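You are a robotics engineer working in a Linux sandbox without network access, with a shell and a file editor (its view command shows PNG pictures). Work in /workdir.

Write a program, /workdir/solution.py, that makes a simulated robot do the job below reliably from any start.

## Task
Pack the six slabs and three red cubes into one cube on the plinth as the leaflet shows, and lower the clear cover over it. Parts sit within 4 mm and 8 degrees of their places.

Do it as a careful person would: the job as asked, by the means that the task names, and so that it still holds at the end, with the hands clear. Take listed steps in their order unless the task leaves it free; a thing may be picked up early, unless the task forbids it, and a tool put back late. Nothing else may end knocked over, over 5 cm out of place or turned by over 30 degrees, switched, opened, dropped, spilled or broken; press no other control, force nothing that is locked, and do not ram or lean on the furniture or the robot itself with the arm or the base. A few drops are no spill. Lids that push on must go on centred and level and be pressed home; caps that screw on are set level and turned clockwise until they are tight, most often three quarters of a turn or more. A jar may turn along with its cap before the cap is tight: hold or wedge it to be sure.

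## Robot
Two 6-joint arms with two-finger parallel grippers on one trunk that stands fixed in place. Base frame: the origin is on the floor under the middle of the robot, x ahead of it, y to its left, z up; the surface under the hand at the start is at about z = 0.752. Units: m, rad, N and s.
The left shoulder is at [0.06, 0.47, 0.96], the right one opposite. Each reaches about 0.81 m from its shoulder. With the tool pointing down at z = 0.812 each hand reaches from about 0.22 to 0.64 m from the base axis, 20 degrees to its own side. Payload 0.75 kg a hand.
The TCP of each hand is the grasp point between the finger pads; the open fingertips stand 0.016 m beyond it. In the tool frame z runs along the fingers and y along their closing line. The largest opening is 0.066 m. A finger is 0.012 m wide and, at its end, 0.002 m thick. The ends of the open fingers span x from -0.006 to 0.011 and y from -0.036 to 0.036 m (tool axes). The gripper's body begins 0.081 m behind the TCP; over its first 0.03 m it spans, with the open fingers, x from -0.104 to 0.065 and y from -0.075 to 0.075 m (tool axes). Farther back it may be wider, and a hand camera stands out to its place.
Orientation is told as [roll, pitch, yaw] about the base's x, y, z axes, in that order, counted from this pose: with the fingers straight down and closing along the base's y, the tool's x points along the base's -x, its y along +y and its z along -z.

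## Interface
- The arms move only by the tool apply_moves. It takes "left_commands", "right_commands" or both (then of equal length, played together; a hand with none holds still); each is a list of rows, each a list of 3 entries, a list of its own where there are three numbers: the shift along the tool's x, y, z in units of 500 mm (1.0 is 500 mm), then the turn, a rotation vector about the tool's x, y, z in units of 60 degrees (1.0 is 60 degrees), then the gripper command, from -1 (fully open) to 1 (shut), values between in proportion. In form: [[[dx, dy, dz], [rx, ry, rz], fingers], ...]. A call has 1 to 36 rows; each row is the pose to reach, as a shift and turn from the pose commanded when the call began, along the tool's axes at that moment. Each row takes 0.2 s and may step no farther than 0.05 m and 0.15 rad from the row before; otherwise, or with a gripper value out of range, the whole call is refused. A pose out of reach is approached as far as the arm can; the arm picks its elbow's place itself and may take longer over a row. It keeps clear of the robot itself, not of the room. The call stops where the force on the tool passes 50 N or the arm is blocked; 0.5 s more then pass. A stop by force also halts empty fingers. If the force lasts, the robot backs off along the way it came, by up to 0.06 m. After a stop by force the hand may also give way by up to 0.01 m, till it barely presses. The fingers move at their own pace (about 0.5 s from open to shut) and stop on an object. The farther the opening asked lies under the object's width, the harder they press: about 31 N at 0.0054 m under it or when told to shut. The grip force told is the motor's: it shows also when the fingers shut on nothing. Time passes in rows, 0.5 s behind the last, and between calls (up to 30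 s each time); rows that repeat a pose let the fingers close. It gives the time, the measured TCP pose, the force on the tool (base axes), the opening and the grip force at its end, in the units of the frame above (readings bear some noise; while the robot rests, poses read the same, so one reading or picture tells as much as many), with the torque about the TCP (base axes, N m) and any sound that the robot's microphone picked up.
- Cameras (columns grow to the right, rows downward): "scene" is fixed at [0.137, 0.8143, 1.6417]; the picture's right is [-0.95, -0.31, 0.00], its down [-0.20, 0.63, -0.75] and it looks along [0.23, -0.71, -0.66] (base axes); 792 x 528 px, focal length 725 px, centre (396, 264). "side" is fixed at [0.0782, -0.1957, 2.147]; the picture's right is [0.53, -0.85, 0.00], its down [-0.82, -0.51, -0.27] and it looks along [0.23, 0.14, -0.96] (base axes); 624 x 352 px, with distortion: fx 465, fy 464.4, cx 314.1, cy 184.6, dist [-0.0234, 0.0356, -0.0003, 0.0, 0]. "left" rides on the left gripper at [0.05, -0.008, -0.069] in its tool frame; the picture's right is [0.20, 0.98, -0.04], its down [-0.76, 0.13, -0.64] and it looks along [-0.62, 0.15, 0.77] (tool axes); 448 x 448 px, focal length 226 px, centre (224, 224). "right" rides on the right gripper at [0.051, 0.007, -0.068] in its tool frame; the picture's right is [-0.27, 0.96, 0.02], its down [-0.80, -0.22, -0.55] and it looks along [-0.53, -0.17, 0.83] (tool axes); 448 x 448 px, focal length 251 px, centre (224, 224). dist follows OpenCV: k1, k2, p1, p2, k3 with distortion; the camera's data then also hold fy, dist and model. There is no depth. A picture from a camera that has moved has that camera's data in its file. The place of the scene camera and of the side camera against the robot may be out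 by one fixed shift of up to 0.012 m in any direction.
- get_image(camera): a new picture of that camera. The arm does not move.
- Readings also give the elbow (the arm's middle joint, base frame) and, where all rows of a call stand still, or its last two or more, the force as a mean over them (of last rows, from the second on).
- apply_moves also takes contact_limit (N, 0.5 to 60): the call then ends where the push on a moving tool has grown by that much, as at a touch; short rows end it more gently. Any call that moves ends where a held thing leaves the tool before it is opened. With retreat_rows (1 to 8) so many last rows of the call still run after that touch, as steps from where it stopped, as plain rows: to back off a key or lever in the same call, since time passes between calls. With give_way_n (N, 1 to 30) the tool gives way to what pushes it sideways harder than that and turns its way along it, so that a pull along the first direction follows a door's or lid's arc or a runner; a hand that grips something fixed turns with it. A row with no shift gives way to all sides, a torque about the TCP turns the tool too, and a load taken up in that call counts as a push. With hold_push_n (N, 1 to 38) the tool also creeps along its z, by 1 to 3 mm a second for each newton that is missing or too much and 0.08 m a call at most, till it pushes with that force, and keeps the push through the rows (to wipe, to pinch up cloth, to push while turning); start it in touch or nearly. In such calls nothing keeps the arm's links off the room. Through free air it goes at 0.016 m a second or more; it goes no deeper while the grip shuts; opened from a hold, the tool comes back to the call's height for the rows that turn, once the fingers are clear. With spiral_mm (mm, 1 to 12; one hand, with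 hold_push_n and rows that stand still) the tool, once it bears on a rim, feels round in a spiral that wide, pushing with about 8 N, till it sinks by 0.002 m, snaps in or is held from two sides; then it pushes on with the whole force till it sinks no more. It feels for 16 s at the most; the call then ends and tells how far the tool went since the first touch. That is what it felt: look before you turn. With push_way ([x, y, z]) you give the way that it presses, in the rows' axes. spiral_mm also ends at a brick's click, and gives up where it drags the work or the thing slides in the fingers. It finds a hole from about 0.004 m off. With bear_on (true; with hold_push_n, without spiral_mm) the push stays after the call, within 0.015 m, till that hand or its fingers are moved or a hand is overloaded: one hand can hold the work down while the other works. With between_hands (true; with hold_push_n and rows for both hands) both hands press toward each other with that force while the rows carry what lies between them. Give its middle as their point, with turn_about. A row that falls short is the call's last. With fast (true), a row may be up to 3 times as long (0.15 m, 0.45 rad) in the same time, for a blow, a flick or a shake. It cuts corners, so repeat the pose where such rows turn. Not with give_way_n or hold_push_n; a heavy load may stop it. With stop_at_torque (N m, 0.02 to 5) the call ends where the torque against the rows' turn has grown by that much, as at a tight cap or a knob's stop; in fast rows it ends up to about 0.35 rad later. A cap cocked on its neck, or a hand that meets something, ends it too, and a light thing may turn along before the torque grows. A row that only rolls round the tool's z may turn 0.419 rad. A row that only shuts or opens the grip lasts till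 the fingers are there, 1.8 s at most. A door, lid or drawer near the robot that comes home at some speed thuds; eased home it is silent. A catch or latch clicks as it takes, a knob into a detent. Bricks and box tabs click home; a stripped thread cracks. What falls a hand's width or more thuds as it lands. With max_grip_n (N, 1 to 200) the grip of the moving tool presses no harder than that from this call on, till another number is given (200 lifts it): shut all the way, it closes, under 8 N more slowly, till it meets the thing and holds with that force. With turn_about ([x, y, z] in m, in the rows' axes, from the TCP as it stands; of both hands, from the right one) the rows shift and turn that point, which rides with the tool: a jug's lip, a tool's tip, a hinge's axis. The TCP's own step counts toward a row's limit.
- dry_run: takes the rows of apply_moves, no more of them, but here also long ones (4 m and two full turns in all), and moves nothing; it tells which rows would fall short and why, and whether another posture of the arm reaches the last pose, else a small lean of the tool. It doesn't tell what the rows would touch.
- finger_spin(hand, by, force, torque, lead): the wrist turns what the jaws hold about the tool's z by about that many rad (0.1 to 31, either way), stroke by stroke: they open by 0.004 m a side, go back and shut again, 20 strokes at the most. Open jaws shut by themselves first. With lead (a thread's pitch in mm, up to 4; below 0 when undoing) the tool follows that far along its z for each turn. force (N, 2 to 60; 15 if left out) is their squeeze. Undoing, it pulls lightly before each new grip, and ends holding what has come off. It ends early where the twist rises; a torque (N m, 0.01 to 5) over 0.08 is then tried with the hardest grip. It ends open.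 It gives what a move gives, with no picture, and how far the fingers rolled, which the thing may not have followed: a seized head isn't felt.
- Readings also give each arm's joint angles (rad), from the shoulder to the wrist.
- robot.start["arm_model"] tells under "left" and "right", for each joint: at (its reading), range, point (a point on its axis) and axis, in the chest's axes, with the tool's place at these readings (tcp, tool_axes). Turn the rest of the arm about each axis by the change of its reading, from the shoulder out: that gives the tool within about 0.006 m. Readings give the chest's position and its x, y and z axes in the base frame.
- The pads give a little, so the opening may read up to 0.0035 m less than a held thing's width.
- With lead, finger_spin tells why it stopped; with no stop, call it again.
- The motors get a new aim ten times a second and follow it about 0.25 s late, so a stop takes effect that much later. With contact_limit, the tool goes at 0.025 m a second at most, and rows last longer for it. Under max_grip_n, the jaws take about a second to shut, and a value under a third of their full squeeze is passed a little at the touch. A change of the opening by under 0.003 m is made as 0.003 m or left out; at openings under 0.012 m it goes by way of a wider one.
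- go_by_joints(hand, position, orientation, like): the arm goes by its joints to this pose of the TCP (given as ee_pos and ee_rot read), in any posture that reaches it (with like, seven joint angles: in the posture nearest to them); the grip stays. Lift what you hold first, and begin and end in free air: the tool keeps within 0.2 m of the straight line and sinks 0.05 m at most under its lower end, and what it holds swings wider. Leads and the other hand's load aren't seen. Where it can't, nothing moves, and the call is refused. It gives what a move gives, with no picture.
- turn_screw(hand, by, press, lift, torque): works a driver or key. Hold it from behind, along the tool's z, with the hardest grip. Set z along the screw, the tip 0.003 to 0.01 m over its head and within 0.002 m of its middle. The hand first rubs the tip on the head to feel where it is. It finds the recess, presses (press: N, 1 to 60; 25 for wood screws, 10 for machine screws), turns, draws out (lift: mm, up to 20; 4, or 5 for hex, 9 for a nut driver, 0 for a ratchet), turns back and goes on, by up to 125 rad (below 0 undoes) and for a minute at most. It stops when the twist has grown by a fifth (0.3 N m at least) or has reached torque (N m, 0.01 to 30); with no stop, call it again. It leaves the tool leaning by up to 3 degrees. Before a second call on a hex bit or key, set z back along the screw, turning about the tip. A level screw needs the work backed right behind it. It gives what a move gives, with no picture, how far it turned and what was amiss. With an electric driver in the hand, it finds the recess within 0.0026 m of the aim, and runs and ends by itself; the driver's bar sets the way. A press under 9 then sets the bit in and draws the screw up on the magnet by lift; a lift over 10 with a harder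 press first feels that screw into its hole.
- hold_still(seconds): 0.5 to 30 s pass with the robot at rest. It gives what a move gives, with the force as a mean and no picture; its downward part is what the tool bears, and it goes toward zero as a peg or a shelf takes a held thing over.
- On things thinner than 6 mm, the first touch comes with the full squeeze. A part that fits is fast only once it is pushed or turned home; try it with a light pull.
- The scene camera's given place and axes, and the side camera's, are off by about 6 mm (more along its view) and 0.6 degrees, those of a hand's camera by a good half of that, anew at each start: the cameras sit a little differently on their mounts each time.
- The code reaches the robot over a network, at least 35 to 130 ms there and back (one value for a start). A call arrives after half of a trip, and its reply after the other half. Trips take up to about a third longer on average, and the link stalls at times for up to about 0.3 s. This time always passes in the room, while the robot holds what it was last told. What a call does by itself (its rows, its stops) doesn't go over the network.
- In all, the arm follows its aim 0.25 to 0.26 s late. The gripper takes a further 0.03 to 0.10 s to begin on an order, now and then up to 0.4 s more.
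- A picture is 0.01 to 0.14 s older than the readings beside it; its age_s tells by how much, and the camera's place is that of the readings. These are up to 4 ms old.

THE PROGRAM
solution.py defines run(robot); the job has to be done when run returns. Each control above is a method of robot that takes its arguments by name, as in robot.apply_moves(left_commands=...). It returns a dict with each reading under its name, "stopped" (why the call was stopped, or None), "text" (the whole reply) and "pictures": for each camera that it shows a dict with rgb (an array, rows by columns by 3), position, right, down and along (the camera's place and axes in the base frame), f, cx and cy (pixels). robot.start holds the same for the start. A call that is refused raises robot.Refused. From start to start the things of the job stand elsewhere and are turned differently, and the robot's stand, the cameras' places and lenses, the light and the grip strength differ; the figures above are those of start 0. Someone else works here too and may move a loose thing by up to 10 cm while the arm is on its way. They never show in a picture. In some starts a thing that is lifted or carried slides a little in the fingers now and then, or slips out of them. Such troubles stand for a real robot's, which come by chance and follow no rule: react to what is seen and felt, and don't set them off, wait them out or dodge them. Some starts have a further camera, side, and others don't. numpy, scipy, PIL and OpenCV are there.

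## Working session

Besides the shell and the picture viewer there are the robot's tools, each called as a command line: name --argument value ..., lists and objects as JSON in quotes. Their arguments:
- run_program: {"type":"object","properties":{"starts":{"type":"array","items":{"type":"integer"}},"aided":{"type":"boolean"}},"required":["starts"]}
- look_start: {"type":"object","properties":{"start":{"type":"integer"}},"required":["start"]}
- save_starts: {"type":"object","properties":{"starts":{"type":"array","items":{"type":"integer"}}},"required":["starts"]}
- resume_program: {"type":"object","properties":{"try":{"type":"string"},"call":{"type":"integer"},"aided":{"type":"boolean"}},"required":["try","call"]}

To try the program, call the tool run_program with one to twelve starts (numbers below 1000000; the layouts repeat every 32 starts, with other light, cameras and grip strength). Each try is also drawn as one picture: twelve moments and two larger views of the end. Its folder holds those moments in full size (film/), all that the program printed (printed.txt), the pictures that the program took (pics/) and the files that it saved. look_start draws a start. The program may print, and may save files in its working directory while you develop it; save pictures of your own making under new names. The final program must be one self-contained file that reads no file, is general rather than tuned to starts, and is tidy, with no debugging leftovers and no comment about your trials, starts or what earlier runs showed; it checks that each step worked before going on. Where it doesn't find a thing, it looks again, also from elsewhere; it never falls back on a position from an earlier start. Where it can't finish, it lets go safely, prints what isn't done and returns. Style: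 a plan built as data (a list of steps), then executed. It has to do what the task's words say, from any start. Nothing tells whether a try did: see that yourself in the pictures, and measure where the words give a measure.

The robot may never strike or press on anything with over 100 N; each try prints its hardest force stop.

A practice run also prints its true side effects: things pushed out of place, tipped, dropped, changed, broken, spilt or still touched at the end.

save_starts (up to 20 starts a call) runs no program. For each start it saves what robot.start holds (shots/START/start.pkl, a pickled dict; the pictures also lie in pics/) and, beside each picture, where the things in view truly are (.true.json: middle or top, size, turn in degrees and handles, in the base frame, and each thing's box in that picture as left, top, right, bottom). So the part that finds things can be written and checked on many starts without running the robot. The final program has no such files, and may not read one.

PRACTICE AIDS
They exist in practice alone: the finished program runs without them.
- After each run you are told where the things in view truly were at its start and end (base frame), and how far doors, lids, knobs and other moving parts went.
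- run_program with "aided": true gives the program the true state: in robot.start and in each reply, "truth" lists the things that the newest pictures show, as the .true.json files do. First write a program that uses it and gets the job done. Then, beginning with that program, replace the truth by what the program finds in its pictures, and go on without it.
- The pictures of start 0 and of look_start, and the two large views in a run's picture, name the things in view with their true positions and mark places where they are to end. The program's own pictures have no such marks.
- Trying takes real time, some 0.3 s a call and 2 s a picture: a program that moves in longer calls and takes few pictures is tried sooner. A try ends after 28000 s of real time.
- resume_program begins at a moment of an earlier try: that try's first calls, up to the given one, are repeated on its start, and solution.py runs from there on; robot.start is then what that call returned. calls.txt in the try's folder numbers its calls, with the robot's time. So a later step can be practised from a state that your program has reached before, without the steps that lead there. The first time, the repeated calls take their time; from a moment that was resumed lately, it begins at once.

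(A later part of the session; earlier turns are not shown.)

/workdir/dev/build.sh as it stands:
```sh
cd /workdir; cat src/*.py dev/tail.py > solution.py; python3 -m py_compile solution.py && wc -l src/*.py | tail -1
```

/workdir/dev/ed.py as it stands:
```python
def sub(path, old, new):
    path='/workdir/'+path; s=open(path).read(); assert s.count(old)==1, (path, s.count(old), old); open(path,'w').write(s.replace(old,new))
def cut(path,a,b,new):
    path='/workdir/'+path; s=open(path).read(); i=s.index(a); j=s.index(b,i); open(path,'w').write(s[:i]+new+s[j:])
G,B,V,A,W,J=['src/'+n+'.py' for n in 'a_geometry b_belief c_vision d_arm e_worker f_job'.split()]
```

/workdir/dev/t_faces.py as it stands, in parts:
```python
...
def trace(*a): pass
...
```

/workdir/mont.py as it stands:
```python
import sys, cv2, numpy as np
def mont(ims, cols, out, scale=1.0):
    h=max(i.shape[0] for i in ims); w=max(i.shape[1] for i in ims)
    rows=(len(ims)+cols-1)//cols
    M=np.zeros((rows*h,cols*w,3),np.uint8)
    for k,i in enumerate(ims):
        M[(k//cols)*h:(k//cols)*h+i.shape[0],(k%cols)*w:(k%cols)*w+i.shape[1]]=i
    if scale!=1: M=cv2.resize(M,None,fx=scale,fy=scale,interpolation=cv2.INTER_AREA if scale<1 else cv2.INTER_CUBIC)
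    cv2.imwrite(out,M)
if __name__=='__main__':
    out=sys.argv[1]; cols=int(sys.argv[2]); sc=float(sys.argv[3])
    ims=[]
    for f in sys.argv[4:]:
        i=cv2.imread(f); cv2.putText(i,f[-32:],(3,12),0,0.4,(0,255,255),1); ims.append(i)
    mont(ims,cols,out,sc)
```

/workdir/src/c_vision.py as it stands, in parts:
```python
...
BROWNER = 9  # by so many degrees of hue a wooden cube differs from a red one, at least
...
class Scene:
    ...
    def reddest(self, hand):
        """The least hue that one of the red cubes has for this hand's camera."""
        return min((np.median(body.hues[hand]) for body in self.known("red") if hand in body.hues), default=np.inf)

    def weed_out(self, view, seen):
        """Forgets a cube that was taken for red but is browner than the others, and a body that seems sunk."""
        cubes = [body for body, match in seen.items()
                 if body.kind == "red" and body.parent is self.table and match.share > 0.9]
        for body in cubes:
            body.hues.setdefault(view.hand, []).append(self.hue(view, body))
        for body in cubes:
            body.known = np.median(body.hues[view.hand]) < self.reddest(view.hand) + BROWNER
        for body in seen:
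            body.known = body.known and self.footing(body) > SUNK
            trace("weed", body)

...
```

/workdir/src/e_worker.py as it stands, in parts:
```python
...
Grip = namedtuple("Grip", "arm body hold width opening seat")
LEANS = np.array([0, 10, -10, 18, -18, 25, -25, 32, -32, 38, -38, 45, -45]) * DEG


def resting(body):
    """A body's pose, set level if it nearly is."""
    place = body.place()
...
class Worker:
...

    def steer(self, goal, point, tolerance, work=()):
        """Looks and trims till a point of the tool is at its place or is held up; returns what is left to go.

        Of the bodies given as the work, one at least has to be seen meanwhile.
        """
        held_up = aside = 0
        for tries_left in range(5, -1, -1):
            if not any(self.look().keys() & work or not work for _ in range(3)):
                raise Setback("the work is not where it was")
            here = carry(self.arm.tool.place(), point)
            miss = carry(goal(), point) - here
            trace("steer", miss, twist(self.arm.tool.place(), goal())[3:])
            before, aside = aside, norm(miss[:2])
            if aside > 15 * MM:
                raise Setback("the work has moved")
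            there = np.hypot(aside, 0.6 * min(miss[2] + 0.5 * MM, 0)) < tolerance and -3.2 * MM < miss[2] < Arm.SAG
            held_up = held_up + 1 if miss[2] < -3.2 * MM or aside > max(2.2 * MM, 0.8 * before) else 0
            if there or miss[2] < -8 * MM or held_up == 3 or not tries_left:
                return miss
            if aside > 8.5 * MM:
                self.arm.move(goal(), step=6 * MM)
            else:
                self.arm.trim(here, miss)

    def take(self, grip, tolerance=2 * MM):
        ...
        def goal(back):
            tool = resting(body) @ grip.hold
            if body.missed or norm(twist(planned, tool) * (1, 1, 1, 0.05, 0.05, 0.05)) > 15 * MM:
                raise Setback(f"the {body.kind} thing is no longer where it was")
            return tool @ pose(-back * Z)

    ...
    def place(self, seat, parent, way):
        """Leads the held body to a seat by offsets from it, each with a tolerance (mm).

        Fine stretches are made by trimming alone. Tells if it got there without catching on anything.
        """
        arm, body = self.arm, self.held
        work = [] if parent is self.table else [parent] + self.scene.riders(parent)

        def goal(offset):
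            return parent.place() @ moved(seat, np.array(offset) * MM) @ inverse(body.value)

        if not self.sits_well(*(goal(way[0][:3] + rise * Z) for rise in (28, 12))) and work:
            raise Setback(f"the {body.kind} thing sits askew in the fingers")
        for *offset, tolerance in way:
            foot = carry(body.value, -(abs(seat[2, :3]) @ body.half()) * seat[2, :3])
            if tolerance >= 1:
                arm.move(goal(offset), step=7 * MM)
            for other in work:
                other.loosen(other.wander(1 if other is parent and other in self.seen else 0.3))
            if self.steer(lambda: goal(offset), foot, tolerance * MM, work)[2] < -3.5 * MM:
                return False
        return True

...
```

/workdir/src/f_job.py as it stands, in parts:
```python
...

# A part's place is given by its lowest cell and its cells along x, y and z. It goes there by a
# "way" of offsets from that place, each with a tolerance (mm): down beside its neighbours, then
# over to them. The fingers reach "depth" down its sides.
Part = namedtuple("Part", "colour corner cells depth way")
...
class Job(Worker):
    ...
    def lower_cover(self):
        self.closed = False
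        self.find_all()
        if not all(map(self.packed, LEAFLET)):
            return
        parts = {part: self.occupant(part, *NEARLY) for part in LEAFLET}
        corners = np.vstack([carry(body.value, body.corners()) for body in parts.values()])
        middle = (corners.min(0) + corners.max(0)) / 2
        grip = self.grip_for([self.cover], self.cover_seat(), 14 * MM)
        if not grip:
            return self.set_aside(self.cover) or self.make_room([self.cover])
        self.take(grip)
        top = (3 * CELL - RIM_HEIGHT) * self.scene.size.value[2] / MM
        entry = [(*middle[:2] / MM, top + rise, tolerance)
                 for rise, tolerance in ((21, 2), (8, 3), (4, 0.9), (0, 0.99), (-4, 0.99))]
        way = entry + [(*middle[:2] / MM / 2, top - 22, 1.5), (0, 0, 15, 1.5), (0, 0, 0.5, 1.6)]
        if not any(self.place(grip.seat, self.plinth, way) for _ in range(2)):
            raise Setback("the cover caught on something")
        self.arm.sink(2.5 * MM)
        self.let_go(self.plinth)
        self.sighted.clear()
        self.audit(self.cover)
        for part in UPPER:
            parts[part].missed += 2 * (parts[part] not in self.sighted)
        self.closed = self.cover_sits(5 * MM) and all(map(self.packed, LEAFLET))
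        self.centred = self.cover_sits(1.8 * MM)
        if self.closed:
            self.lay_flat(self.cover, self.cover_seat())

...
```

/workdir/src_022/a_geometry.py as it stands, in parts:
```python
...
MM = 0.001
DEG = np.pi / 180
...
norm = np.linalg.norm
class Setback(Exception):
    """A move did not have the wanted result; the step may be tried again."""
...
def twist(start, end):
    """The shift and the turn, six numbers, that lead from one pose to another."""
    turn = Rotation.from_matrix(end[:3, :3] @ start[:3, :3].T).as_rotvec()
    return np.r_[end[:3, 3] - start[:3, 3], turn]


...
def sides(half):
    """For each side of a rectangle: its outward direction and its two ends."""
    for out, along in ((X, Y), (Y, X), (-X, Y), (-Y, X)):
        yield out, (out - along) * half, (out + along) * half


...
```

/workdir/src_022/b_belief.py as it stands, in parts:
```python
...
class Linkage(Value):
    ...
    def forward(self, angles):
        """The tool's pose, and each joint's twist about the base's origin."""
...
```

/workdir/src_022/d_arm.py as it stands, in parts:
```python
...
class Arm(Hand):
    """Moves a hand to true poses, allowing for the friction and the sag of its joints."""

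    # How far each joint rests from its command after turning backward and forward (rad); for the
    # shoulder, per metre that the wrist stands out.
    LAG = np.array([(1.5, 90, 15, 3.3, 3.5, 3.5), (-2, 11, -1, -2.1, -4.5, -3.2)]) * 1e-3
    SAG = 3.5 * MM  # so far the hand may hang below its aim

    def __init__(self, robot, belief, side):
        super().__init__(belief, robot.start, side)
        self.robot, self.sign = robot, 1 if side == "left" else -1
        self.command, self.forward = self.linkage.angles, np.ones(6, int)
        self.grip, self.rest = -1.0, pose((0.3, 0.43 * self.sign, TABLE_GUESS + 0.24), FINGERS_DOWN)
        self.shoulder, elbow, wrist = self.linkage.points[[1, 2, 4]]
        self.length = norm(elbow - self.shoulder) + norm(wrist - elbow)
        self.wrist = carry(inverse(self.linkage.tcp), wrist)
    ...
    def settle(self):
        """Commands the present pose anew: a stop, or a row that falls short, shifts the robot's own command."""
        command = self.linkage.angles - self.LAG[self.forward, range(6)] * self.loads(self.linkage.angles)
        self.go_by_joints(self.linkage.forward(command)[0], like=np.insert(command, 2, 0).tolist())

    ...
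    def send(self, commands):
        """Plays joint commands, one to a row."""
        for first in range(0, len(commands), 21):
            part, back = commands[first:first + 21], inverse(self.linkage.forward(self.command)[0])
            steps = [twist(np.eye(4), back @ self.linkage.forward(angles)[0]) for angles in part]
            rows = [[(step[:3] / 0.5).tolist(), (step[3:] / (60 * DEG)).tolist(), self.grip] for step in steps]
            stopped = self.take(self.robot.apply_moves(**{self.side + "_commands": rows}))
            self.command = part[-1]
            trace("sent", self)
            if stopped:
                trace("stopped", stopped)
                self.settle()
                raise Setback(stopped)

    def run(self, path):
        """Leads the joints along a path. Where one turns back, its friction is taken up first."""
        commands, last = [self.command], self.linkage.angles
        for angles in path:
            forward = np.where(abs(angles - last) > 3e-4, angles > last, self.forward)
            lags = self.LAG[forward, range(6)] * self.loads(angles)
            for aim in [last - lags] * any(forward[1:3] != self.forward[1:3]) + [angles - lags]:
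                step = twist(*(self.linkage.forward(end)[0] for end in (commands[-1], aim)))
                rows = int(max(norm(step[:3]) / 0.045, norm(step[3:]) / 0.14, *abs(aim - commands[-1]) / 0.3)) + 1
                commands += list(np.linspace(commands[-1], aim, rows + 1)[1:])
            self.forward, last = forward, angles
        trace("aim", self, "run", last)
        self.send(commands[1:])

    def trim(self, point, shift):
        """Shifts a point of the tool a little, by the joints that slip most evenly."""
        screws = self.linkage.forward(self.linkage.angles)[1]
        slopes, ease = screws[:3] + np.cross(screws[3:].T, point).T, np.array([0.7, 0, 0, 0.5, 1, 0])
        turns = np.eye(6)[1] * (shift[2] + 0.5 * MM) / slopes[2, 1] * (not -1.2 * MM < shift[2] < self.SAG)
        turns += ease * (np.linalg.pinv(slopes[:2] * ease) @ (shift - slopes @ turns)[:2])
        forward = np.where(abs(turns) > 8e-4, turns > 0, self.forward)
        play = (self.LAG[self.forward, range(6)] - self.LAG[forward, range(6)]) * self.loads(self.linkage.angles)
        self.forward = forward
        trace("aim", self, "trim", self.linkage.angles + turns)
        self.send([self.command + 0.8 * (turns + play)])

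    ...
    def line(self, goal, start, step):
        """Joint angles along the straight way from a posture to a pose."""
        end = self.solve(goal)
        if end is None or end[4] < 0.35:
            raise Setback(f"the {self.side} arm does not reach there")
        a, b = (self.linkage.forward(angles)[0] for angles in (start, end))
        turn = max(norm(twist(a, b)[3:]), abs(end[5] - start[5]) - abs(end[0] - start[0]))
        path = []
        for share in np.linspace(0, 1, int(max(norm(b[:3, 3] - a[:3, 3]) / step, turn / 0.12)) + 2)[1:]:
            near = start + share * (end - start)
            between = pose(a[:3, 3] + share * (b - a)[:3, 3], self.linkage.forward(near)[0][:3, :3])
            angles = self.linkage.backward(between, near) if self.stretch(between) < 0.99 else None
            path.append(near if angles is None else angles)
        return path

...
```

```bash
cd /workdir; grep -B3 -A3 SHORT runs/024_start203/trace.txt | cut -c1-220; cd dev; python3 - <<'EOF'
from ed import *
sub(A,'''            if stopped:
                trace("stopped", stopped)
                self.settle()
                raise Setback(stopped)
''','''            if stopped or abs(self.command - self.linkage.angles).max() > 0.12:
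                trace("stopped", stopped)
                self.settle()
                raise Setback(stopped or f"the {self.side} arm did not get there")
''')
sub(A,'''            for aim in [last - lags] * any(forward[1:3] != self.forward[1:3]) + [angles - lags]:
                step = twist(*(self.linkage.forward(end)[0] for end in (commands[-1], aim)))
                rows = int(max(norm(step[:3]) / 0.045, norm(step[3:]) / 0.14, *abs(aim - commands[-1]) / 0.3)) + 1
                commands += list(np.linspace(commands[-1], aim, rows + 1)[1:])
''','''            for aim in [last - lags] * any(forward[1:3] != self.forward[1:3]) + [angles - lags]:
                commands += self.in_rows(commands[-1], aim)
''')
sub(A,'''    def run(self, path):
''','''    def in_rows(self, start, end):
        """Joint commands that lead from one to another in steps that a row can make."""
        step = twist(self.linkage.forward(start)[0], self.linkage.forward(end)[0])
        if norm(step[:3]) < 0.045 and norm(step[3:]) < 0.14 and abs(end - start).max() < 0.3:
            return [end]
        return self.in_rows(start, (start + end) / 2) + self.in_rows((start + end) / 2, end)

    def run(self, path):
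''')
sub(A,'''        if end is None or end[4] < 0.35:
''','''        if end is None or end[4] < 0.35 or norm(end - np.clip(end, *self.linkage.limits.T)) > 0.1:
''')
sub(A,'''(not -1.2 * MM < shift[2] < self.SAG)''','''(not -1.2 * MM < shift[2] < sag)''')
sub(A,'''    def trim(self, point, shift):
''','''    def trim(self, point, shift, sag):
''')
sub(A,'''    SAG = 3.5 * MM  # so far the hand may hang below its aim
''','')
sub(W,'''    def steer(self, goal, point, tolerance, work=()):
''','''    def steer(self, goal, point, tolerance, work=(), sag=SAG):
''')
sub(W,'''-3.2 * MM < miss[2] < Arm.SAG''','''-3.2 * MM < miss[2] < sag''')
sub(W,'''self.arm.trim(here, miss)''','''self.arm.trim(here, miss, sag)''')
sub(W,'''45, -45]) * DEG
''','''45, -45]) * DEG
SAG = 3.5 * MM  # so far the hand may hang below its aim, as a rule
# An offset from a seat, how far beside it the held body may be, and how far below it (all in mm).
Waypoint = namedtuple("Waypoint", "x y z tolerance sag", defaults=(SAG / MM,))
''')
sub(W,'''            if body.missed or norm(''','''            if body.missed or not body.known or norm(''')
sub(W,'''        """Leads the held body to a seat by offsets from it, each with a tolerance (mm).
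''','''        """Leads the held body to a seat by waypoints.
''')
sub(W,'''        for *offset, tolerance in way:
''','''        for *offset, tolerance, sag in itertools.starmap(Waypoint, way):
''')
sub(W,'''tolerance * MM, work)[2]''','''tolerance * MM, work, sag * MM)[2]''')
sub(J,'''        way = entry + [(*middle[:2] / MM / 2, top - 22, 1.5), (0, 0, 15, 1.5), (0, 0, 0.5, 1.6)]
''','''        inside = [(*middle[:2] / MM / 2, height, tolerance, 10)
                  for height, tolerance in ((top - 17, 1.6), (top - 31, 2), (14, 2.2))]
        way = entry + inside + [(0, 0, 0.5, 1.6)]
''')
sub(J,'''It goes there by a
# "way" of offsets from that place, each with a tolerance (mm): down beside its neighbours, then
# over to them. The fingers reach "depth" down its sides.''','''It goes there by
# waypoints: down beside its neighbours, then over to them. The fingers reach "depth" down its sides.''')
EOF
wc -l ../tmp/faces.log
```

```text
      miss [-1.1 2.2 -0.3] [0.2 -0.1 -0.3] held [2.3 -0.1 16.8] [-45.9 -0.1]
   #172 c538 l k13 pl1/6 bo1/3 | pl1/6
      miss [-0.1 1.5 -2.0] [0.4 0.1 -0.1] held [2.3 -0.1 16.8] [-45.9 -0.1]
   SHORT ["left hand out of reach, approached as far as the arm can: row 2 (row 2: the arm would meet the robot's body; short by 0.004 m and 0.017 rad)"]
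   #173 c546 l k13 bl2/9 bl10/9 gr1/9 gr10/9 pl2/9 bo7/9
   #174 c548 l k13 bl3/9 gr6/9 gr10/9 pl3/9 co9/7 cr6/9 bo3/9 bo7/8
STEP pack the green part at cell (0, 0, 1) call 548 k 0.968
8 ../tmp/faces.log
```

```bash
cd /workdir/dev; pkill xargs; pkill -f t_faces.py; export OPENBLAS_NUM_THREADS=1; tail -n +9 ../tmp/facelist | timeout 570 xargs -P 2 -n 1 python3 t_faces.py > ../tmp/faces.log 2>&1; wc -l ../tmp/faces.log
```

```text
68 ../tmp/faces.log
```

```bash
cd /workdir/dev; python3 t_faces2.py
```

```text
0 014_start32 4 d18 top +22 0.23 1.00 | side +0 0.80 0.34 n96 | q25 -3
1 014_start34 4 d82 top +27 0.46 0.68 | side +23 0.63 0.24 n153 | q25 +24
2 014_start37 1 d126 top +17 0.60 0.98 | side +15 0.77 0.48 n72 | q25 +16
3 014_start37 1 d161 top +16 0.62 0.92 | side +14 0.65 0.71 n106 | q25 +14
4 014_start37 5 d122 top +15 0.71 0.69 | side +13 0.81 0.36 n404 | q25 +14
5 014_start38 3 d88 top +16 0.68 0.67 | side +17 0.80 0.38 n82 | q25 +15
6 014_start38 4 d13 top +8 0.43 0.93 | side +0 0.86 0.27 n81 | q25 -2
7 014_start40 3 d130 top +19 0.58 0.76 | side +19 0.69 0.35 n163 | q25 +19
8 014_start44 3 d132 top +16 0.61 0.63 | side +19 0.75 0.24 n127 | q25 +16
9 014_start45 1 d213 top +18 0.63 0.75 | side +19 0.78 0.33 n36 | q25 +19
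10 014_start45 1 d154 top +17 0.51 0.91 | side +19 0.76 0.26 n37 | q25 +17
11 014_start45 3 d280 top +11 0.50 0.56 | side +14 0.68 0.24 n105 | q25 +12
12 014_start45 4 d344 top +22 0.64 0.78 | side +20 0.78 0.34 n190 | q25 +19
13 015_start33 1 d155 top +17 0.61 0.87 | side +14 0.76 0.45 n107 | q25 +14
14 015_start33 3 d151 top +19 0.55 0.90 | side +17 0.71 0.54 n192 | q25 +17
15 015_start33 4 d148 top +15 0.63 0.78 | side +14 0.77 0.38 n188 | q25 +14
16 015_start42 3 d181 top +13 0.71 0.57 | side +15 0.82 0.29 n78 | q25 +13
17 015_start42 4 d15 top +10 0.45 1.00 | side -1 0.82 0.24 n76 | q25 -2
18 015_start47 1 d144 top +15 0.77 0.78 | side +16 0.94 0.38 n111 | q25 +14
19 015_start47 3 d152 top +15 0.76 0.78 | side +16 0.94 0.39 n98 | q25 +14
20 015_start66 3 d94 top +20 0.70 0.58 | side +19 0.81 0.30 n60 | q25 +20
21 015_start66 4 d83 top +22 0.61 0.80 | side +20 0.80 0.33 n127 | q25 +20
22 015_start71 4 d11 top +11 0.26 0.92 | side -1 0.72 0.21 n115 | q25 -3
23 015_start76 3 d175 top +19 0.58 0.86 | side +23 0.72 0.38 n90 | q25 +19
24 015_start77 1 d210 top +16 0.75 0.52 | side +19 0.95 0.22 n41 | q25 +17
25 016_start100 3 d92 top +15 0.78 0.47 | side +17 0.85 0.34 n80 | q25 +16
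26 016_start100 4 d88 top +15 0.66 0.65 | side +15 0.91 0.17 n81 | q25 +14
27 016_start101 3 d127 top +21 0.41 0.98 | side +21 0.64 0.64 n194 | q25 +21
28 016_start102 3 d91 top +19 0.67 0.62 | side +21 0.81 0.31 n89 | q25 +20
29 016_start102 4 d96 top +14 0.37 0.97 | side -0 0.83 0.27 n89 | q25 -1
30 016_start108 1 d132 top +16 0.64 0.72 | side +18 0.81 0.25 n55 | q25 +15
31 016_start108 3 d132 top +17 0.57 0.83 | side +18 0.73 0.37 n94 | q25 +17
32 016_start108 3 d207 top +11 0.58 0.44 | side +14 0.74 0.14 n129 | q25 +12
33 016_start109 3 d207 top +19 0.57 0.72 | side +21 0.77 0.34 n81 | q25 +18
34 016_start109 3 d280 top +10 0.56 0.45 | side +16 0.76 0.18 n100 | q25 +12
35 016_start109 4 d283 top +14 0.46 0.52 | side +14 0.81 0.12 n118 | q25 +11
36 016_start111 3 d116 top +18 0.54 0.90 | side +4 0.74 0.41 n256 | q25 +13
37 016_start111 4 d152 top +16 0.60 0.68 | side +6 0.84 0.22 n124 | q25 +15
38 016_start33 1 d155 top +17 0.61 0.87 | side +15 0.75 0.47 n105 | q25 +14
39 016_start33 3 d150 top +19 0.55 0.91 | side +18 0.71 0.58 n218 | q25 +17
40 016_start33 4 d148 top +15 0.63 0.78 | side +14 0.78 0.37 n191 | q25 +13
41 016_start76 1 d130 top +17 0.65 0.71 | side +21 0.81 0.25 n63 | q25 +16
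42 016_start76 5 d141 top +20 0.63 0.78 | side +21 0.76 0.28 n264 | q25 +15
43 016_start97 4 d149 top +16 0.66 0.65 | side +14 0.79 0.26 n205 | q25 +15
44 017_start106 3 d182 top +14 0.83 0.54 | side +13 0.90 0.29 n108 | q25 +15
45 017_start106 4 d119 top +13 0.60 0.64 | side +3 0.66 0.11 n342 | q25 +9
46 017_start128 4 d15 top +10 0.33 0.95 | side -0 0.80 0.27 n114 | q25 +0
47 017_start132 3 d93 top +18 0.64 0.53 | side +19 0.68 0.43 n146 | q25 +19
48 017_start132 4 d70 top +16 0.57 0.49 | side +17 0.71 0.21 n110 | q25 +16
49 017_start133 5 d177 top +20 0.54 0.73 | side +19 0.64 0.40 n456 | q25 +16
50 017_start135 4 d11 top +9 0.34 0.92 | side -0 0.68 0.27 n116 | q25 -3
51 017_start143 4 d151 top +15 0.65 0.76 | side +17 0.85 0.24 n96 | q25 +15
52 020_start134 3 d86 top +21 0.58 0.73 | side +21 0.70 0.36 n95 | q25 +19
53 020_start134 4 d13 top +13 0.29 1.00 | side +1 0.76 0.33 n82 | q25 -2
54 020_start136 1 d77 top +13 0.64 0.83 | side +7 0.77 0.24 n14 | q25 +12
55 020_start136 3 d276 top +15 0.73 0.78 | side +19 0.74 0.78 n84 | q25 +16
56 020_start136 4 d136 top +14 0.64 0.77 | side +10 0.94 0.12 n76 | q25 +8
57 020_start138 3 d12 top +7 0.39 1.00 | side -2 0.76 0.53 n121 | q25 +4
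58 020_start138 3 d109 top +15 0.60 0.95 | side +16 0.75 0.55 n51 | q25 +15
59 020_start138 4 d13 top +26 0.34 1.00 | side -2 0.83 0.36 n111 | q25 -5
60 020_start141 3 d209 top +18 0.63 0.70 | side +20 0.80 0.29 n86 | q25 +19
61 020_start141 4 d346 top +22 0.69 0.72 | side +20 0.85 0.27 n255 | q25 +19
62 020_start141 5 d221 top +20 0.69 0.70 | side +20 0.84 0.26 n350 | q25 +18
63 020_start160 4 d18 top +20 0.22 0.93 | side +1 0.77 0.27 n89 | q25 -2
64 020_start161 1 d157 top +18 0.58 0.71 | side +14 0.78 0.31 n69 | q25 +16
65 022_start16 3 d150 top +18 0.62 0.64 | side +16 0.73 0.31 n37 | q25 +18
66 022_start162 4 d84 top +18 0.69 0.72 | side +16 0.88 0.25 n110 | q25 +16
67 022_start164 3 d92 top +14 0.75 0.81 | side +17 0.81 0.59 n90 | q25 +16
68 022_start164 3 d54 top +14 0.72 0.64 | side +17 0.82 0.38 n69 | q25 +15
69 022_start165 4 d222 top +11 0.31 0.52 | side +11 0.58 0.18 n127 | q25 +11
70 022_start165 5 d124 top +16 0.60 0.68 | side +15 0.74 0.40 n315 | q25 +16
71 022_start167 4 d11 top +7 0.54 0.97 | side -2 0.88 0.25 n126 | q25 -2
72 022_start18 1 d112 top +19 0.56 0.60 | side +21 0.74 0.20 n108 | q25 +20
73 022_start18 4 d6 top +9 0.27 0.97 | side -0 0.71 0.18 n118 | q25 -3
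74 022_start18 4 d6 top +7 0.31 0.95 | side +2 0.81 0.35 n116 | q25 -0
75 022_start19 4 d7 top +12 0.23 0.95 | side -0 0.96 0.18 n137 | q25 -1
76 022_start20 3 d147 top +19 0.64 0.62 | side +22 0.77 0.38 n79 | q25 +20
77 022_start20 4 d5 top +10 0.37 0.96 | side +0 0.75 0.43 n165 | q25 -1
78 022_start20 4 d147 top +21 0.55 0.76 | side +22 0.71 0.34 n116 | q25 +20
79 022_start21 4 d96 top +12 0.71 0.84 | side +13 0.77 0.64 n166 | q25 +12
80 023_start196 3 d92 top +15 0.71 0.55 | side +17 0.76 0.41 n87 | q25 +15
81 023_start196 4 d71 top +13 0.64 0.53 | side +16 0.78 0.25 n73 | q25 +13
82 023_start197 1 d130 top +15 0.71 0.90 | side +13 0.89 0.51 n55 | q25 +14
83 023_start197 1 d168 top +14 0.75 0.85 | side +12 0.78 0.66 n75 | q25 +13
84 023_start197 5 d122 top +13 0.82 0.76 | side +11 0.93 0.41 n296 | q25 +11
85 023_start199 4 d11 top +16 0.20 1.00 | side -2 0.70 0.29 n189 | q25 -2
86 023_start50 4 d3 top +9 0.42 0.91 | side +1 0.81 0.19 n173 | q25 -2
87 023_start50 4 d4 top +8 0.43 0.89 | side +0 0.85 0.38 n149 | q25 -1
88 024_start197 1 d131 top +15 0.71 0.95 | side +13 0.90 0.53 n57 | q25 +14
89 024_start197 1 d169 top +14 0.75 0.89 | side +14 0.78 0.70 n75 | q25 +12
90 024_start197 5 d120 top +13 0.82 0.71 | side +11 0.93 0.38 n360 | q25 +11
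91 024_start201 3 d296 top +21 0.59 0.71 | side +22 0.64 0.53 n89 | q25 +18
92 024_start201 5 d124 top +19 0.58 0.68 | side +20 0.70 0.28 n148 | q25 +17
93 024_start202 3 d180 top +13 0.79 0.58 | side +12 0.96 0.19 n85 | q25 +13
94 024_start51 2 d11 top +7 0.53 0.93 | side -5 0.97 0.12 n157 | q25 -4
95 024_start52 3 d147 top +14 0.74 0.80 | side +16 0.86 0.45 n81 | q25 +16
96 024_start52 4 d4 top +11 0.35 1.00 | side -1 0.87 0.47 n107 | q25 -1
97 024_start52 4 d149 top +15 0.65 0.88 | side +17 0.87 0.35 n96 | q25 +15
98 024_start52 5 d98 top +15 0.66 0.96 | side +15 0.70 0.80 n384 | q25 +14
99 024_start53 4 d99 top +15 0.73 0.58 | side +17 0.78 0.44 n169 | q25 +16
```

View /workdir/tmp/b.png

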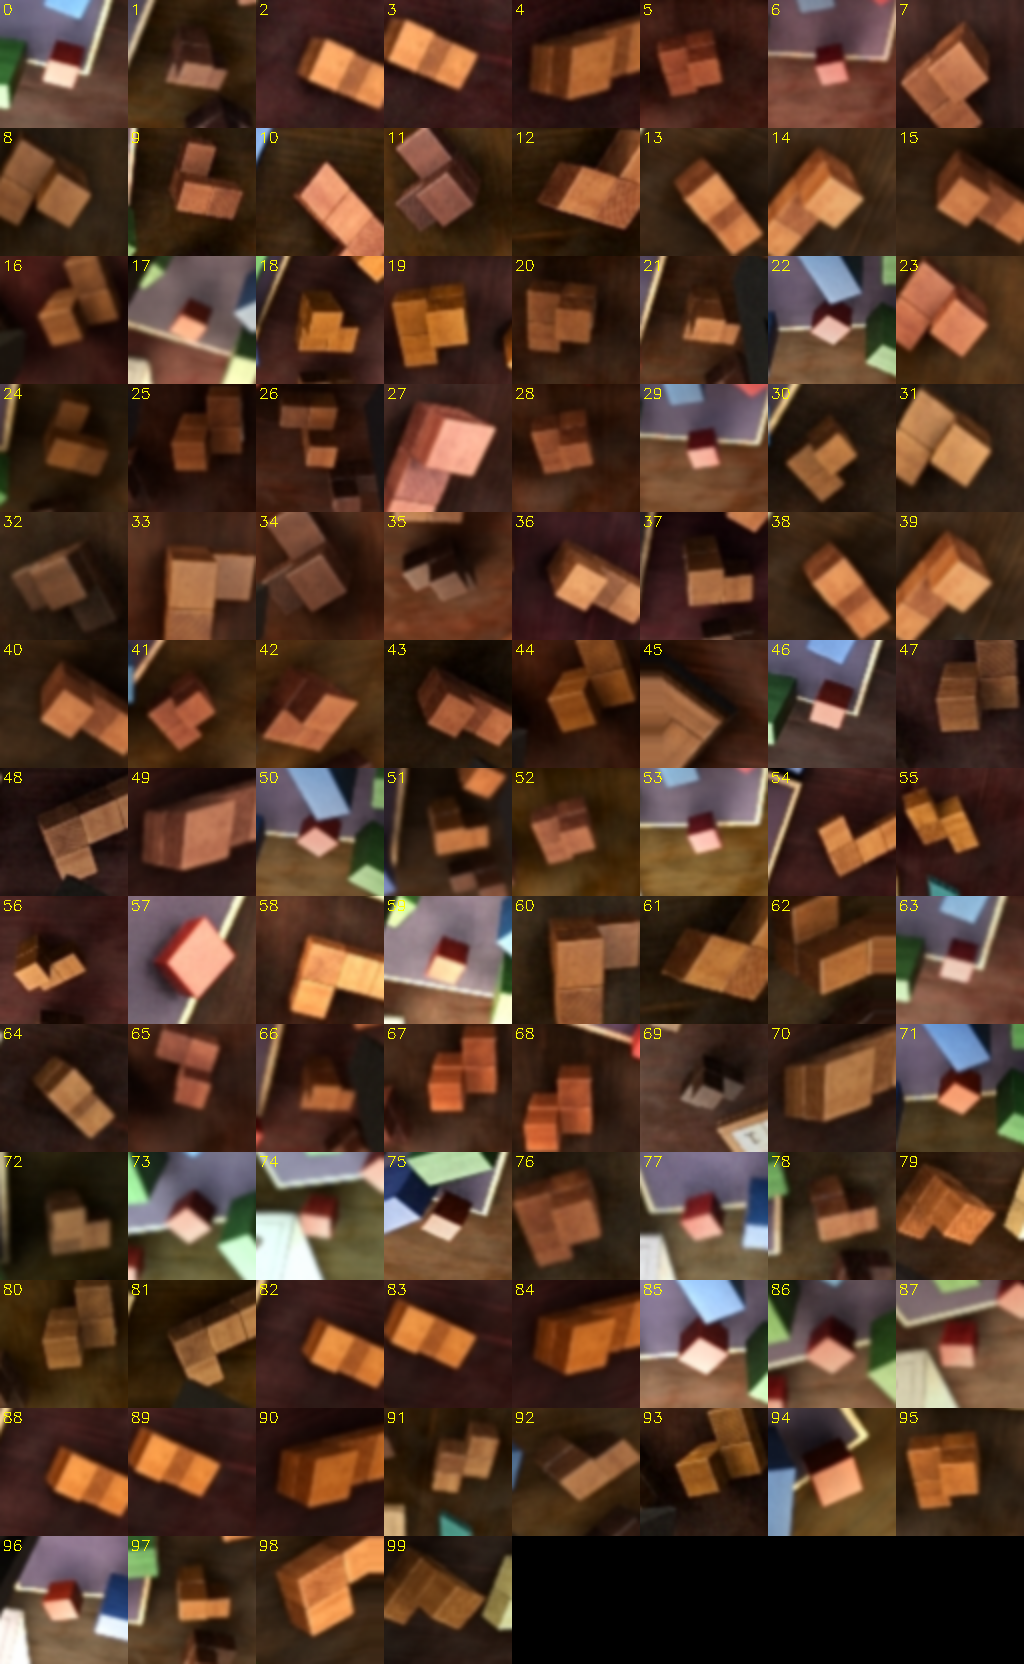

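```bash
cd /workdir/dev; python3 - <<'EOF'
from ed import *
sub(V,'''            body.known = np.median(body.hues[view.hand]) < self.reddest(view.hand) + BROWNER
''','''            body.known = any(min(hues) < self.reddest(hand) + BROWNER for hand, hues in body.hues.items())
''')
sub(V,'''        """Forgets a cube that was taken for red but is browner than the others, and a body that seems sunk."""
''','''        """Forgets a body that seems sunk, and a cube that is browner than the red ones in all views.

        In single views, glare makes a red cube look brown, too.
        """
''')
EOF
cd ..; bash dev/build.sh; cat src/*.py | grep -v '^ *trace(' | awk 'length>120'
```

```text
 1867 total
```

run_program --starts '[51,52,224,225,227,231,233,237,238,239]' --aided true

```text
start 51: the program ran to its end; ended at 1021 s after 724 calls; force stops 0; side effects: none; picture: runs/025_start51/film.png
truly, at the start (base frame, m): cube puzzle plinth middle [0.49, -0.107, 0.756], turned -86.0 degrees; cream slab middle [0.44, -0.283, 0.767], turned -74.0 degrees; red cube middle [0.649, 0.124, 0.767], turned -32.0 degrees; red cube middle [0.425, 0.135, 0.756], turned -137.0 degrees; green slab middle [0.554, 0.155, 0.779], turned -63.0 degrees; blue slab middle [0.612, 0.102, 0.779], turned 35.0 degrees; cream slab middle [0.435, -0.362, 0.767], turned 99.0 degrees; green slab middle [0.593, 0.015, 0.779], turned 154.0 degrees; blue slab middle [0.519, 0.114, 0.779], turned 162.0 degrees; red cube middle [0.5, 0.182, 0.767], turned 117.0 degrees; clear cover middle [0.526, -0.262, 0.806], turned -175.0 degrees; purple small triangle middle [0.493, 0.69, 0.749], turned -13.0 degrees; yellow square middle [0.486, 0.615, 0.749], turned -53.0 degrees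; teal small triangle middle [0.488, 0.54, 0.748], turned -83.0 degrees; blue large triangle middle [0.598, 0.694, 0.749], turned -90.0 degrees; tangram tray middle [0.591, 0.578, 0.749], turned -87.0 degrees
truly, at the end (base frame, m): cube puzzle plinth middle [0.467, -0.085, 0.756], turned -87.0 degrees; cream slab middle [0.456, -0.075, 0.824], turned -177.0 degrees; red cube middle [0.491, -0.061, 0.824], turned 3.0 degrees; red cube middle [0.468, -0.086, 0.8], turned 3.0 degrees; green slab middle [0.479, -0.061, 0.788], turned -177.0 degrees; blue slab middle [0.493, -0.097, 0.812], turned 3.0 degrees; cream slab middle [0.481, -0.097, 0.776], turned -87.0 degrees; green slab middle [0.458, -0.11, 0.812], turned 3.0 degrees; blue slab middle [0.444, -0.075, 0.788], turned -177.0 degrees; red cube middle [0.446, -0.111, 0.776], turned -177.0 degrees; clear cover middle [0.469, -0.086, 0.819], turned 93.0 degrees; zigzag cube piece middle [0.486, 0.444, 0.755], turned -65.0 degrees; small corner cube piece middle [0.478, 0.351, 0.754], turned -91.0 degrees; cherry puzzle frame middle [0.535, -0.474, 0.781], turned -10.0 degrees; teal small triangle middle [0.488, 0.54, 0.748], turned -83.0 degrees; upper cherry bar middle [0.534, -0.478, 0.769], turned 35.0 degrees
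done 247 370MB The cube is packed and covered.

start 52: the program ran to its end; ended at 790 s after 550 calls; force stops 0; side effects: none; picture: runs/025_start52/film.png
truly, at the start (base frame, m): 
truly, at the end (base frame, m): 
done 188 309MB The cube is packed and covered.

start 224: the program ran to its end; ended at 1077 s after 764 calls; force stops 0; side effects: none; picture: runs/025_start224/film.png
truly, at the start (base frame, m): cube puzzle plinth middle [0.483, -0.007, 0.764], turned -95.0 degrees; cream slab middle [0.491, -0.121, 0.773], turned -77.0 degrees; red cube middle [0.435, 0.195, 0.775], turned 65.0 degrees; red cube middle [0.431, 0.13, 0.775], turned -50.0 degrees; green slab middle [0.608, 0.157, 0.787], turned -92.0 degrees; blue slab middle [0.505, 0.229, 0.787], turned 69.0 degrees; cream slab middle [0.424, -0.233, 0.775], turned 77.0 degrees; green slab middle [0.591, 0.075, 0.787], turned 173.0 degrees; blue slab middle [0.434, 0.257, 0.787], turned 52.0 degrees; red cube middle [0.607, 0.213, 0.775], turned 166.0 degrees; clear cover middle [0.519, -0.256, 0.815], turned 85.0 degrees; purple parts board middle [0.485, -0.215, 0.758], turned -92.0 degrees; purple parts board middle [0.515, 0.165, 0.758], turned -101.0 degrees; ell-shaped cube piece middle [0.505, 0.33, 0.763], turned -46.0 degrees; small corner cube piece middle [0.473, 0.406, 0.763], turned -59.0 degrees; left-screw cube piece middle [0.576, 0.301, 0.771], turned 122.0 degrees
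truly, at the end (base frame, m): cube puzzle plinth middle [0.457, 0.005, 0.764], turned -94.0 degrees; cream slab middle [0.447, 0.018, 0.834], turned -4.0 degrees; red cube middle [0.458, 0.004, 0.809], turned -94.0 degrees; red cube middle [0.432, -0.018, 0.785], turned 86.0 degrees; green slab middle [0.472, 0.028, 0.797], turned 176.0 degrees; blue slab middle [0.435, 0.019, 0.797], turned -4.0 degrees; cream slab middle [0.469, -0.009, 0.785], turned 86.0 degrees; green slab middle [0.444, -0.019, 0.822], turned 176.0 degrees; blue slab middle [0.481, -0.01, 0.822], turned 176.0 degrees; red cube middle [0.484, 0.027, 0.834], turned 86.0 degrees; clear cover middle [0.456, 0.004, 0.828], turned -94.0 degrees; small corner cube piece middle [0.473, 0.406, 0.763], turned -59.0 degrees; zigzag cube piece middle [0.488, 0.51, 0.763], turned -148.0 degrees; ell-shaped cube piece middle [0.505, 0.33, 0.763], turned -46.0 degrees; cherry puzzle frame middle [0.555, -0.409, 0.789], turned -8.0 degrees; teal small triangle middle [0.471, 0.603, 0.766], turned -82.0 degrees
done 258 399MB The cube is packed and covered.

start 225: the program ran to its end; ended at 876 s after 628 calls; force stops 0; side effects: none; picture: runs/025_start225/film.png
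truly, at the start (base frame, m): cube puzzle plinth middle [0.482, -0.02, 0.761], turned 168.0 degrees; cream slab middle [0.437, -0.17, 0.772], turned -108.0 degrees; red cube middle [0.417, 0.141, 0.772], turned 27.0 degrees; red cube middle [0.392, 0.18, 0.761], turned -53.0 degrees; green slab middle [0.448, 0.209, 0.784], turned -40.0 degrees; blue slab middle [0.581, 0.243, 0.784], turned -143.0 degrees; cream slab middle [0.37, -0.283, 0.766], turned 137.0 degrees; green slab middle [0.551, 0.199, 0.784], turned 154.0 degrees; blue slab middle [0.502, 0.175, 0.784], turned -95.0 degrees; red cube middle [0.487, 0.105, 0.772], turned -83.0 degrees; clear cover middle [0.505, -0.207, 0.809], turned -109.0 degrees; purple parts board middle [0.487, -0.206, 0.755], turned -112.0 degrees; cherry puzzle frame middle [0.512, -0.398, 0.784], turned -9.0 degrees; upper cherry bar middle [0.511, -0.402, 0.773], turned 36.0 degrees; lower cherry bar middle [0.511, -0.402, 0.773], turned -54.0 degrees; block cube leaflet middle [0.728, -0.119, 0.872], turned -88.0 degrees
truly, at the end (base frame, m): cube puzzle plinth middle [0.45, -0.011, 0.761], turned 169.0 degrees; cream slab middle [0.459, -0.025, 0.78], turned 169.0 degrees; red cube middle [0.45, -0.011, 0.803], turned 169.0 degrees; red cube middle [0.478, 0.007, 0.826], turned -11.0 degrees; green slab middle [0.435, -0.032, 0.815], turned 169.0 degrees; blue slab middle [0.43, 0.005, 0.792], turned 169.0 degrees; cream slab middle [0.441, 0.002, 0.826], turned -11.0 degrees; green slab middle [0.466, 0.009, 0.792], turned 169.0 degrees; blue slab middle [0.471, -0.027, 0.815], turned -11.0 degrees; red cube middle [0.423, -0.03, 0.78], turned 79.0 degrees; clear cover middle [0.449, -0.01, 0.821], turned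 168.0 degrees; small corner cube piece middle [0.445, 0.427, 0.759], turned -122.0 degrees; ell-shaped cube piece middle [0.454, 0.342, 0.769], turned -115.0 degrees; zigzag cube piece middle [0.457, 0.513, 0.759], turned -94.0 degrees; cherry puzzle frame middle [0.512, -0.398, 0.784], turned -9.0 degrees; code card middle [0.439, -0.556, 0.75], turned -84.0 degrees
done 218 340MB The cube is packed and covered.

start 227: the program ran to its end; ended at 952 s after 710 calls; force stops 0; side effects: none; picture: runs/025_start227/film.png
truly, at the start (base frame, m): cube puzzle plinth middle [0.408, -0.04, 0.754], turned -165.0 degrees; cream slab middle [0.432, -0.18, 0.765], turned 8.0 degrees; red cube middle [0.468, 0.052, 0.754], turned 147.0 degrees; red cube middle [0.427, 0.2, 0.765], turned 101.0 degrees; green slab middle [0.486, 0.16, 0.777], turned -165.0 degrees; blue slab middle [0.478, 0.215, 0.777], turned 15.0 degrees; cream slab middle [0.406, -0.259, 0.765], turned -58.0 degrees; green slab middle [0.582, 0.136, 0.777], turned 151.0 degrees; blue slab middle [0.561, 0.212, 0.777], turned -119.0 degrees; red cube middle [0.526, 0.119, 0.765], turned -152.0 degrees; clear cover middle [0.539, -0.259, 0.805], turned 39.0 degrees; purple parts board middle [0.506, 0.161, 0.747], turned -88.0 degrees; ell-shaped cube piece middle [0.464, 0.307, 0.751], turned -85.0 degrees; small corner cube piece middle [0.442, 0.385, 0.751], turned -83.0 degrees; left-screw cube piece middle [0.56, 0.298, 0.76], turned 95.0 degrees; purple parts board middle [0.475, -0.223, 0.747], turned -94.0 degrees
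truly, at the end (base frame, m): cube puzzle plinth middle [0.387, -0.011, 0.754], turned -166.0 degrees; cream slab middle [0.403, -0.019, 0.775], turned -76.0 degrees; red cube middle [0.388, -0.01, 0.8], turned -166.0 degrees; red cube middle [0.369, -0.041, 0.775], turned -76.0 degrees; green slab middle [0.394, 0.017, 0.787], turned -166.0 degrees; blue slab middle [0.36, -0.004, 0.787], turned -166.0 degrees; cream slab middle [0.373, -0.001, 0.825], turned 14.0 degrees; green slab middle [0.382, -0.038, 0.812], turned 14.0 degrees; blue slab middle [0.416, -0.016, 0.812], turned -166.0 degrees; red cube middle [0.407, 0.02, 0.825], turned -76.0 degrees; clear cover middle [0.388, -0.012, 0.819], turned -76.0 degrees; small corner cube piece middle [0.442, 0.385, 0.751], turned -83.0 degrees; zigzag cube piece middle [0.458, 0.481, 0.751], turned -99.0 degrees; ell-shaped cube piece middle [0.464, 0.307, 0.751], turned -85.0 degrees; cherry puzzle frame middle [0.547, -0.424, 0.778], turned -7.0 degrees; teal small triangle middle [0.442, 0.585, 0.745], turned -81.0 degrees
done 243 382MB The cube is packed and covered.

start 231: the program ran to its end; ended at 885 s after 621 calls; force stops 0; side effects: none; picture: runs/025_start231/film.png
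truly, at the start (base frame, m): cube puzzle plinth middle [0.465, 0.023, 0.756], turned -68.0 degrees; cream slab middle [0.431, -0.14, 0.767], turned 7.0 degrees; red cube middle [0.419, 0.286, 0.767], turned 43.0 degrees; red cube middle [0.449, 0.215, 0.767], turned -66.0 degrees; green slab middle [0.597, 0.279, 0.78], turned 56.0 degrees; blue slab middle [0.595, 0.145, 0.78], turned -179.0 degrees; cream slab middle [0.425, -0.221, 0.767], turned -26.0 degrees; green slab middle [0.499, 0.289, 0.78], turned 90.0 degrees; blue slab middle [0.501, 0.228, 0.78], turned -66.0 degrees; red cube middle [0.582, 0.222, 0.767], turned 50.0 degrees; clear cover middle [0.56, -0.157, 0.808], turned -164.0 degrees; ell-shaped cube piece middle [0.464, 0.391, 0.753], turned -46.0 degrees; purple parts board middle [0.503, 0.228, 0.748], turned -88.0 degrees; purple parts board middle [0.505, -0.166, 0.748], turned -72.0 degrees; left-screw cube piece middle [0.55, 0.358, 0.761], turned 67.0 degrees; small corner cube piece middle [0.439, 0.464, 0.752], turned -80.0 degrees
truly, at the end (base frame, m): cube puzzle plinth middle [0.459, 0.047, 0.756], turned -67.0 degrees; cream slab middle [0.443, 0.055, 0.829], turned -157.0 degrees; red cube middle [0.446, 0.013, 0.777], turned -157.0 degrees; red cube middle [0.459, 0.048, 0.803], turned 113.0 degrees; green slab middle [0.462, 0.076, 0.79], turned -157.0 degrees; blue slab middle [0.488, 0.045, 0.816], turned -157.0 degrees; cream slab middle [0.476, 0.04, 0.777], turned -157.0 degrees; green slab middle [0.458, 0.019, 0.816], turned -157.0 degrees; blue slab middle [0.431, 0.05, 0.79], turned 23.0 degrees; red cube middle [0.474, 0.08, 0.829], turned -67.0 degrees; clear cover middle [0.458, 0.047, 0.823], turned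 -158.0 degrees; small corner cube piece middle [0.439, 0.464, 0.752], turned -80.0 degrees; ell-shaped cube piece middle [0.464, 0.391, 0.753], turned -46.0 degrees; zigzag cube piece middle [0.448, 0.547, 0.753], turned -98.0 degrees; code card middle [0.471, -0.518, 0.744], turned -82.0 degrees; cherry puzzle frame middle [0.538, -0.358, 0.779], turned -7.0 degrees
truly, parts that move: sliding lid of the secret box slides from 0 (shut) to 68 (open) mm: 0 at the start, 0 to 0 on the way, 0 at the end
done 210 324MB The cube is packed and covered.

start 233: the program ran to its end; ended at 901 s after 642 calls; force stops 0; side effects: none; picture: runs/025_start233/film.png
truly, at the start (base frame, m): cube puzzle plinth middle [0.492, -0.04, 0.768], turned -86.0 degrees; cream slab middle [0.505, -0.188, 0.779], turned -179.0 degrees; red cube middle [0.462, 0.203, 0.779], turned -68.0 degrees; red cube middle [0.43, 0.176, 0.779], turned 99.0 degrees; green slab middle [0.566, 0.185, 0.791], turned 3.0 degrees; blue slab middle [0.512, 0.209, 0.791], turned -16.0 degrees; cream slab middle [0.428, -0.304, 0.779], turned 166.0 degrees; green slab middle [0.519, 0.144, 0.791], turned -15.0 degrees; blue slab middle [0.585, 0.13, 0.791], turned -158.0 degrees; red cube middle [0.508, 0.104, 0.779], turned 84.0 degrees; clear cover middle [0.524, -0.282, 0.816], turned -116.0 degrees; purple parts board middle [0.508, 0.149, 0.762], turned -96.0 degrees; ell-shaped cube piece middle [0.475, 0.31, 0.766], turned -111.0 degrees; left-screw cube piece middle [0.553, 0.287, 0.776], turned 121.0 degrees; purple parts board middle [0.499, -0.236, 0.762], turned -89.0 degrees; small corner cube piece middle [0.445, 0.394, 0.767], turned -54.0 degrees
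truly, at the end (base frame, m): cube puzzle plinth middle [0.482, -0.038, 0.768], turned -86.0 degrees; cream slab middle [0.495, -0.049, 0.787], turned 4.0 degrees; red cube middle [0.483, -0.038, 0.81], turned 94.0 degrees; red cube middle [0.462, -0.063, 0.787], turned -86.0 degrees; green slab middle [0.473, -0.062, 0.822], turned 4.0 degrees; blue slab middle [0.459, -0.029, 0.799], turned -176.0 degrees; cream slab middle [0.471, -0.028, 0.833], turned 94.0 degrees; green slab middle [0.493, -0.015, 0.799], turned -176.0 degrees; blue slab middle [0.507, -0.048, 0.822], turned -176.0 degrees; red cube middle [0.504, -0.014, 0.833], turned -176.0 degrees; clear cover middle [0.482, -0.038, 0.828], turned -176.0 degrees; small corner cube piece middle [0.445, 0.394, 0.767], turned -54.0 degrees; zigzag cube piece middle [0.459, 0.485, 0.766], turned 86.0 degrees; ell-shaped cube piece middle [0.475, 0.31, 0.766], turned -111.0 degrees; cherry puzzle frame middle [0.537, -0.426, 0.793], turned -8.0 degrees; upper cherry bar middle [0.536, -0.43, 0.782], turned 37.0 degrees
done 215 337MB The cube is packed and covered.

start 237: the program ran to its end; ended at 982 s after 662 calls; force stops 0; side effects: none; picture: runs/025_start237/film.png
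truly, at the start (base frame, m): 
truly, at the end (base frame, m): 
done 216 338MB The cube is packed and covered.

start 238: the program ran to its end; ended at 725 s after 557 calls; force stops 0; side effects: none; picture: runs/025_start238/film.png
truly, at the start (base frame, m): cube puzzle plinth middle [0.41, 0.03, 0.753], turned 36.0 degrees; cream slab middle [0.452, -0.122, 0.763], turned -107.0 degrees; red cube middle [0.369, 0.186, 0.753], turned 67.0 degrees; red cube middle [0.535, 0.161, 0.763], turned 97.0 degrees; green slab middle [0.533, 0.273, 0.776], turned 91.0 degrees; blue slab middle [0.474, 0.182, 0.776], turned 46.0 degrees; cream slab middle [0.509, -0.205, 0.763], turned 39.0 degrees; green slab middle [0.493, 0.28, 0.776], turned 92.0 degrees; blue slab middle [0.574, 0.2, 0.776], turned 70.0 degrees; red cube middle [0.394, 0.254, 0.763], turned 49.0 degrees; clear cover middle [0.551, -0.092, 0.803], turned -73.0 degrees; purple parts board middle [0.511, -0.141, 0.745], turned -76.0 degrees; purple parts board middle [0.485, 0.232, 0.745], turned -90.0 degrees; ell-shaped cube piece middle [0.418, 0.401, 0.75], turned -68.0 degrees; left-screw cube piece middle [0.498, 0.372, 0.759], turned 26.0 degrees; cherry puzzle frame middle [0.551, -0.332, 0.776], turned -3.0 degrees
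truly, at the end (base frame, m): cube puzzle plinth middle [0.397, 0.048, 0.753], turned 38.0 degrees; cream slab middle [0.4, 0.067, 0.824], turned -52.0 degrees; red cube middle [0.433, 0.045, 0.824], turned 128.0 degrees; red cube middle [0.398, 0.049, 0.799], turned -52.0 degrees; green slab middle [0.425, 0.055, 0.786], turned 128.0 degrees; blue slab middle [0.392, 0.077, 0.786], turned 128.0 degrees; cream slab middle [0.396, 0.032, 0.774], turned -142.0 degrees; green slab middle [0.371, 0.043, 0.811], turned 128.0 degrees; blue slab middle [0.404, 0.022, 0.811], turned 128.0 degrees; red cube middle [0.363, 0.054, 0.774], turned 38.0 degrees; clear cover middle [0.398, 0.049, 0.818], turned 38.0 degrees; small corner cube piece middle [0.389, 0.476, 0.759], turned -76.0 degrees; ell-shaped cube piece middle [0.418, 0.401, 0.75], turned -68.0 degrees; left-screw cube piece middle [0.498, 0.372, 0.759], turned 26.0 degrees; code card middle [0.497, -0.497, 0.741], turned -78.0 degrees; tee-shaped cube piece middle [0.471, 0.583, 0.75], turned -16.0 degrees
done 198 341MB The cube is packed and covered.

start 239: the program ran to its end; ended at 1481 s after 1010 calls; force stops 0; side effects: none; picture: runs/025_start239/film.png
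truly, at the start (base frame, m): 
truly, at the end (base frame, m): 
truly, parts that move: sliding lid of the secret box slides from 0 (shut) to 71 (open) mm: 0 at the start, 0 to 0 on the way, 0 at the end
done 324 440MB Not done: push the plinth back to where it stood
```

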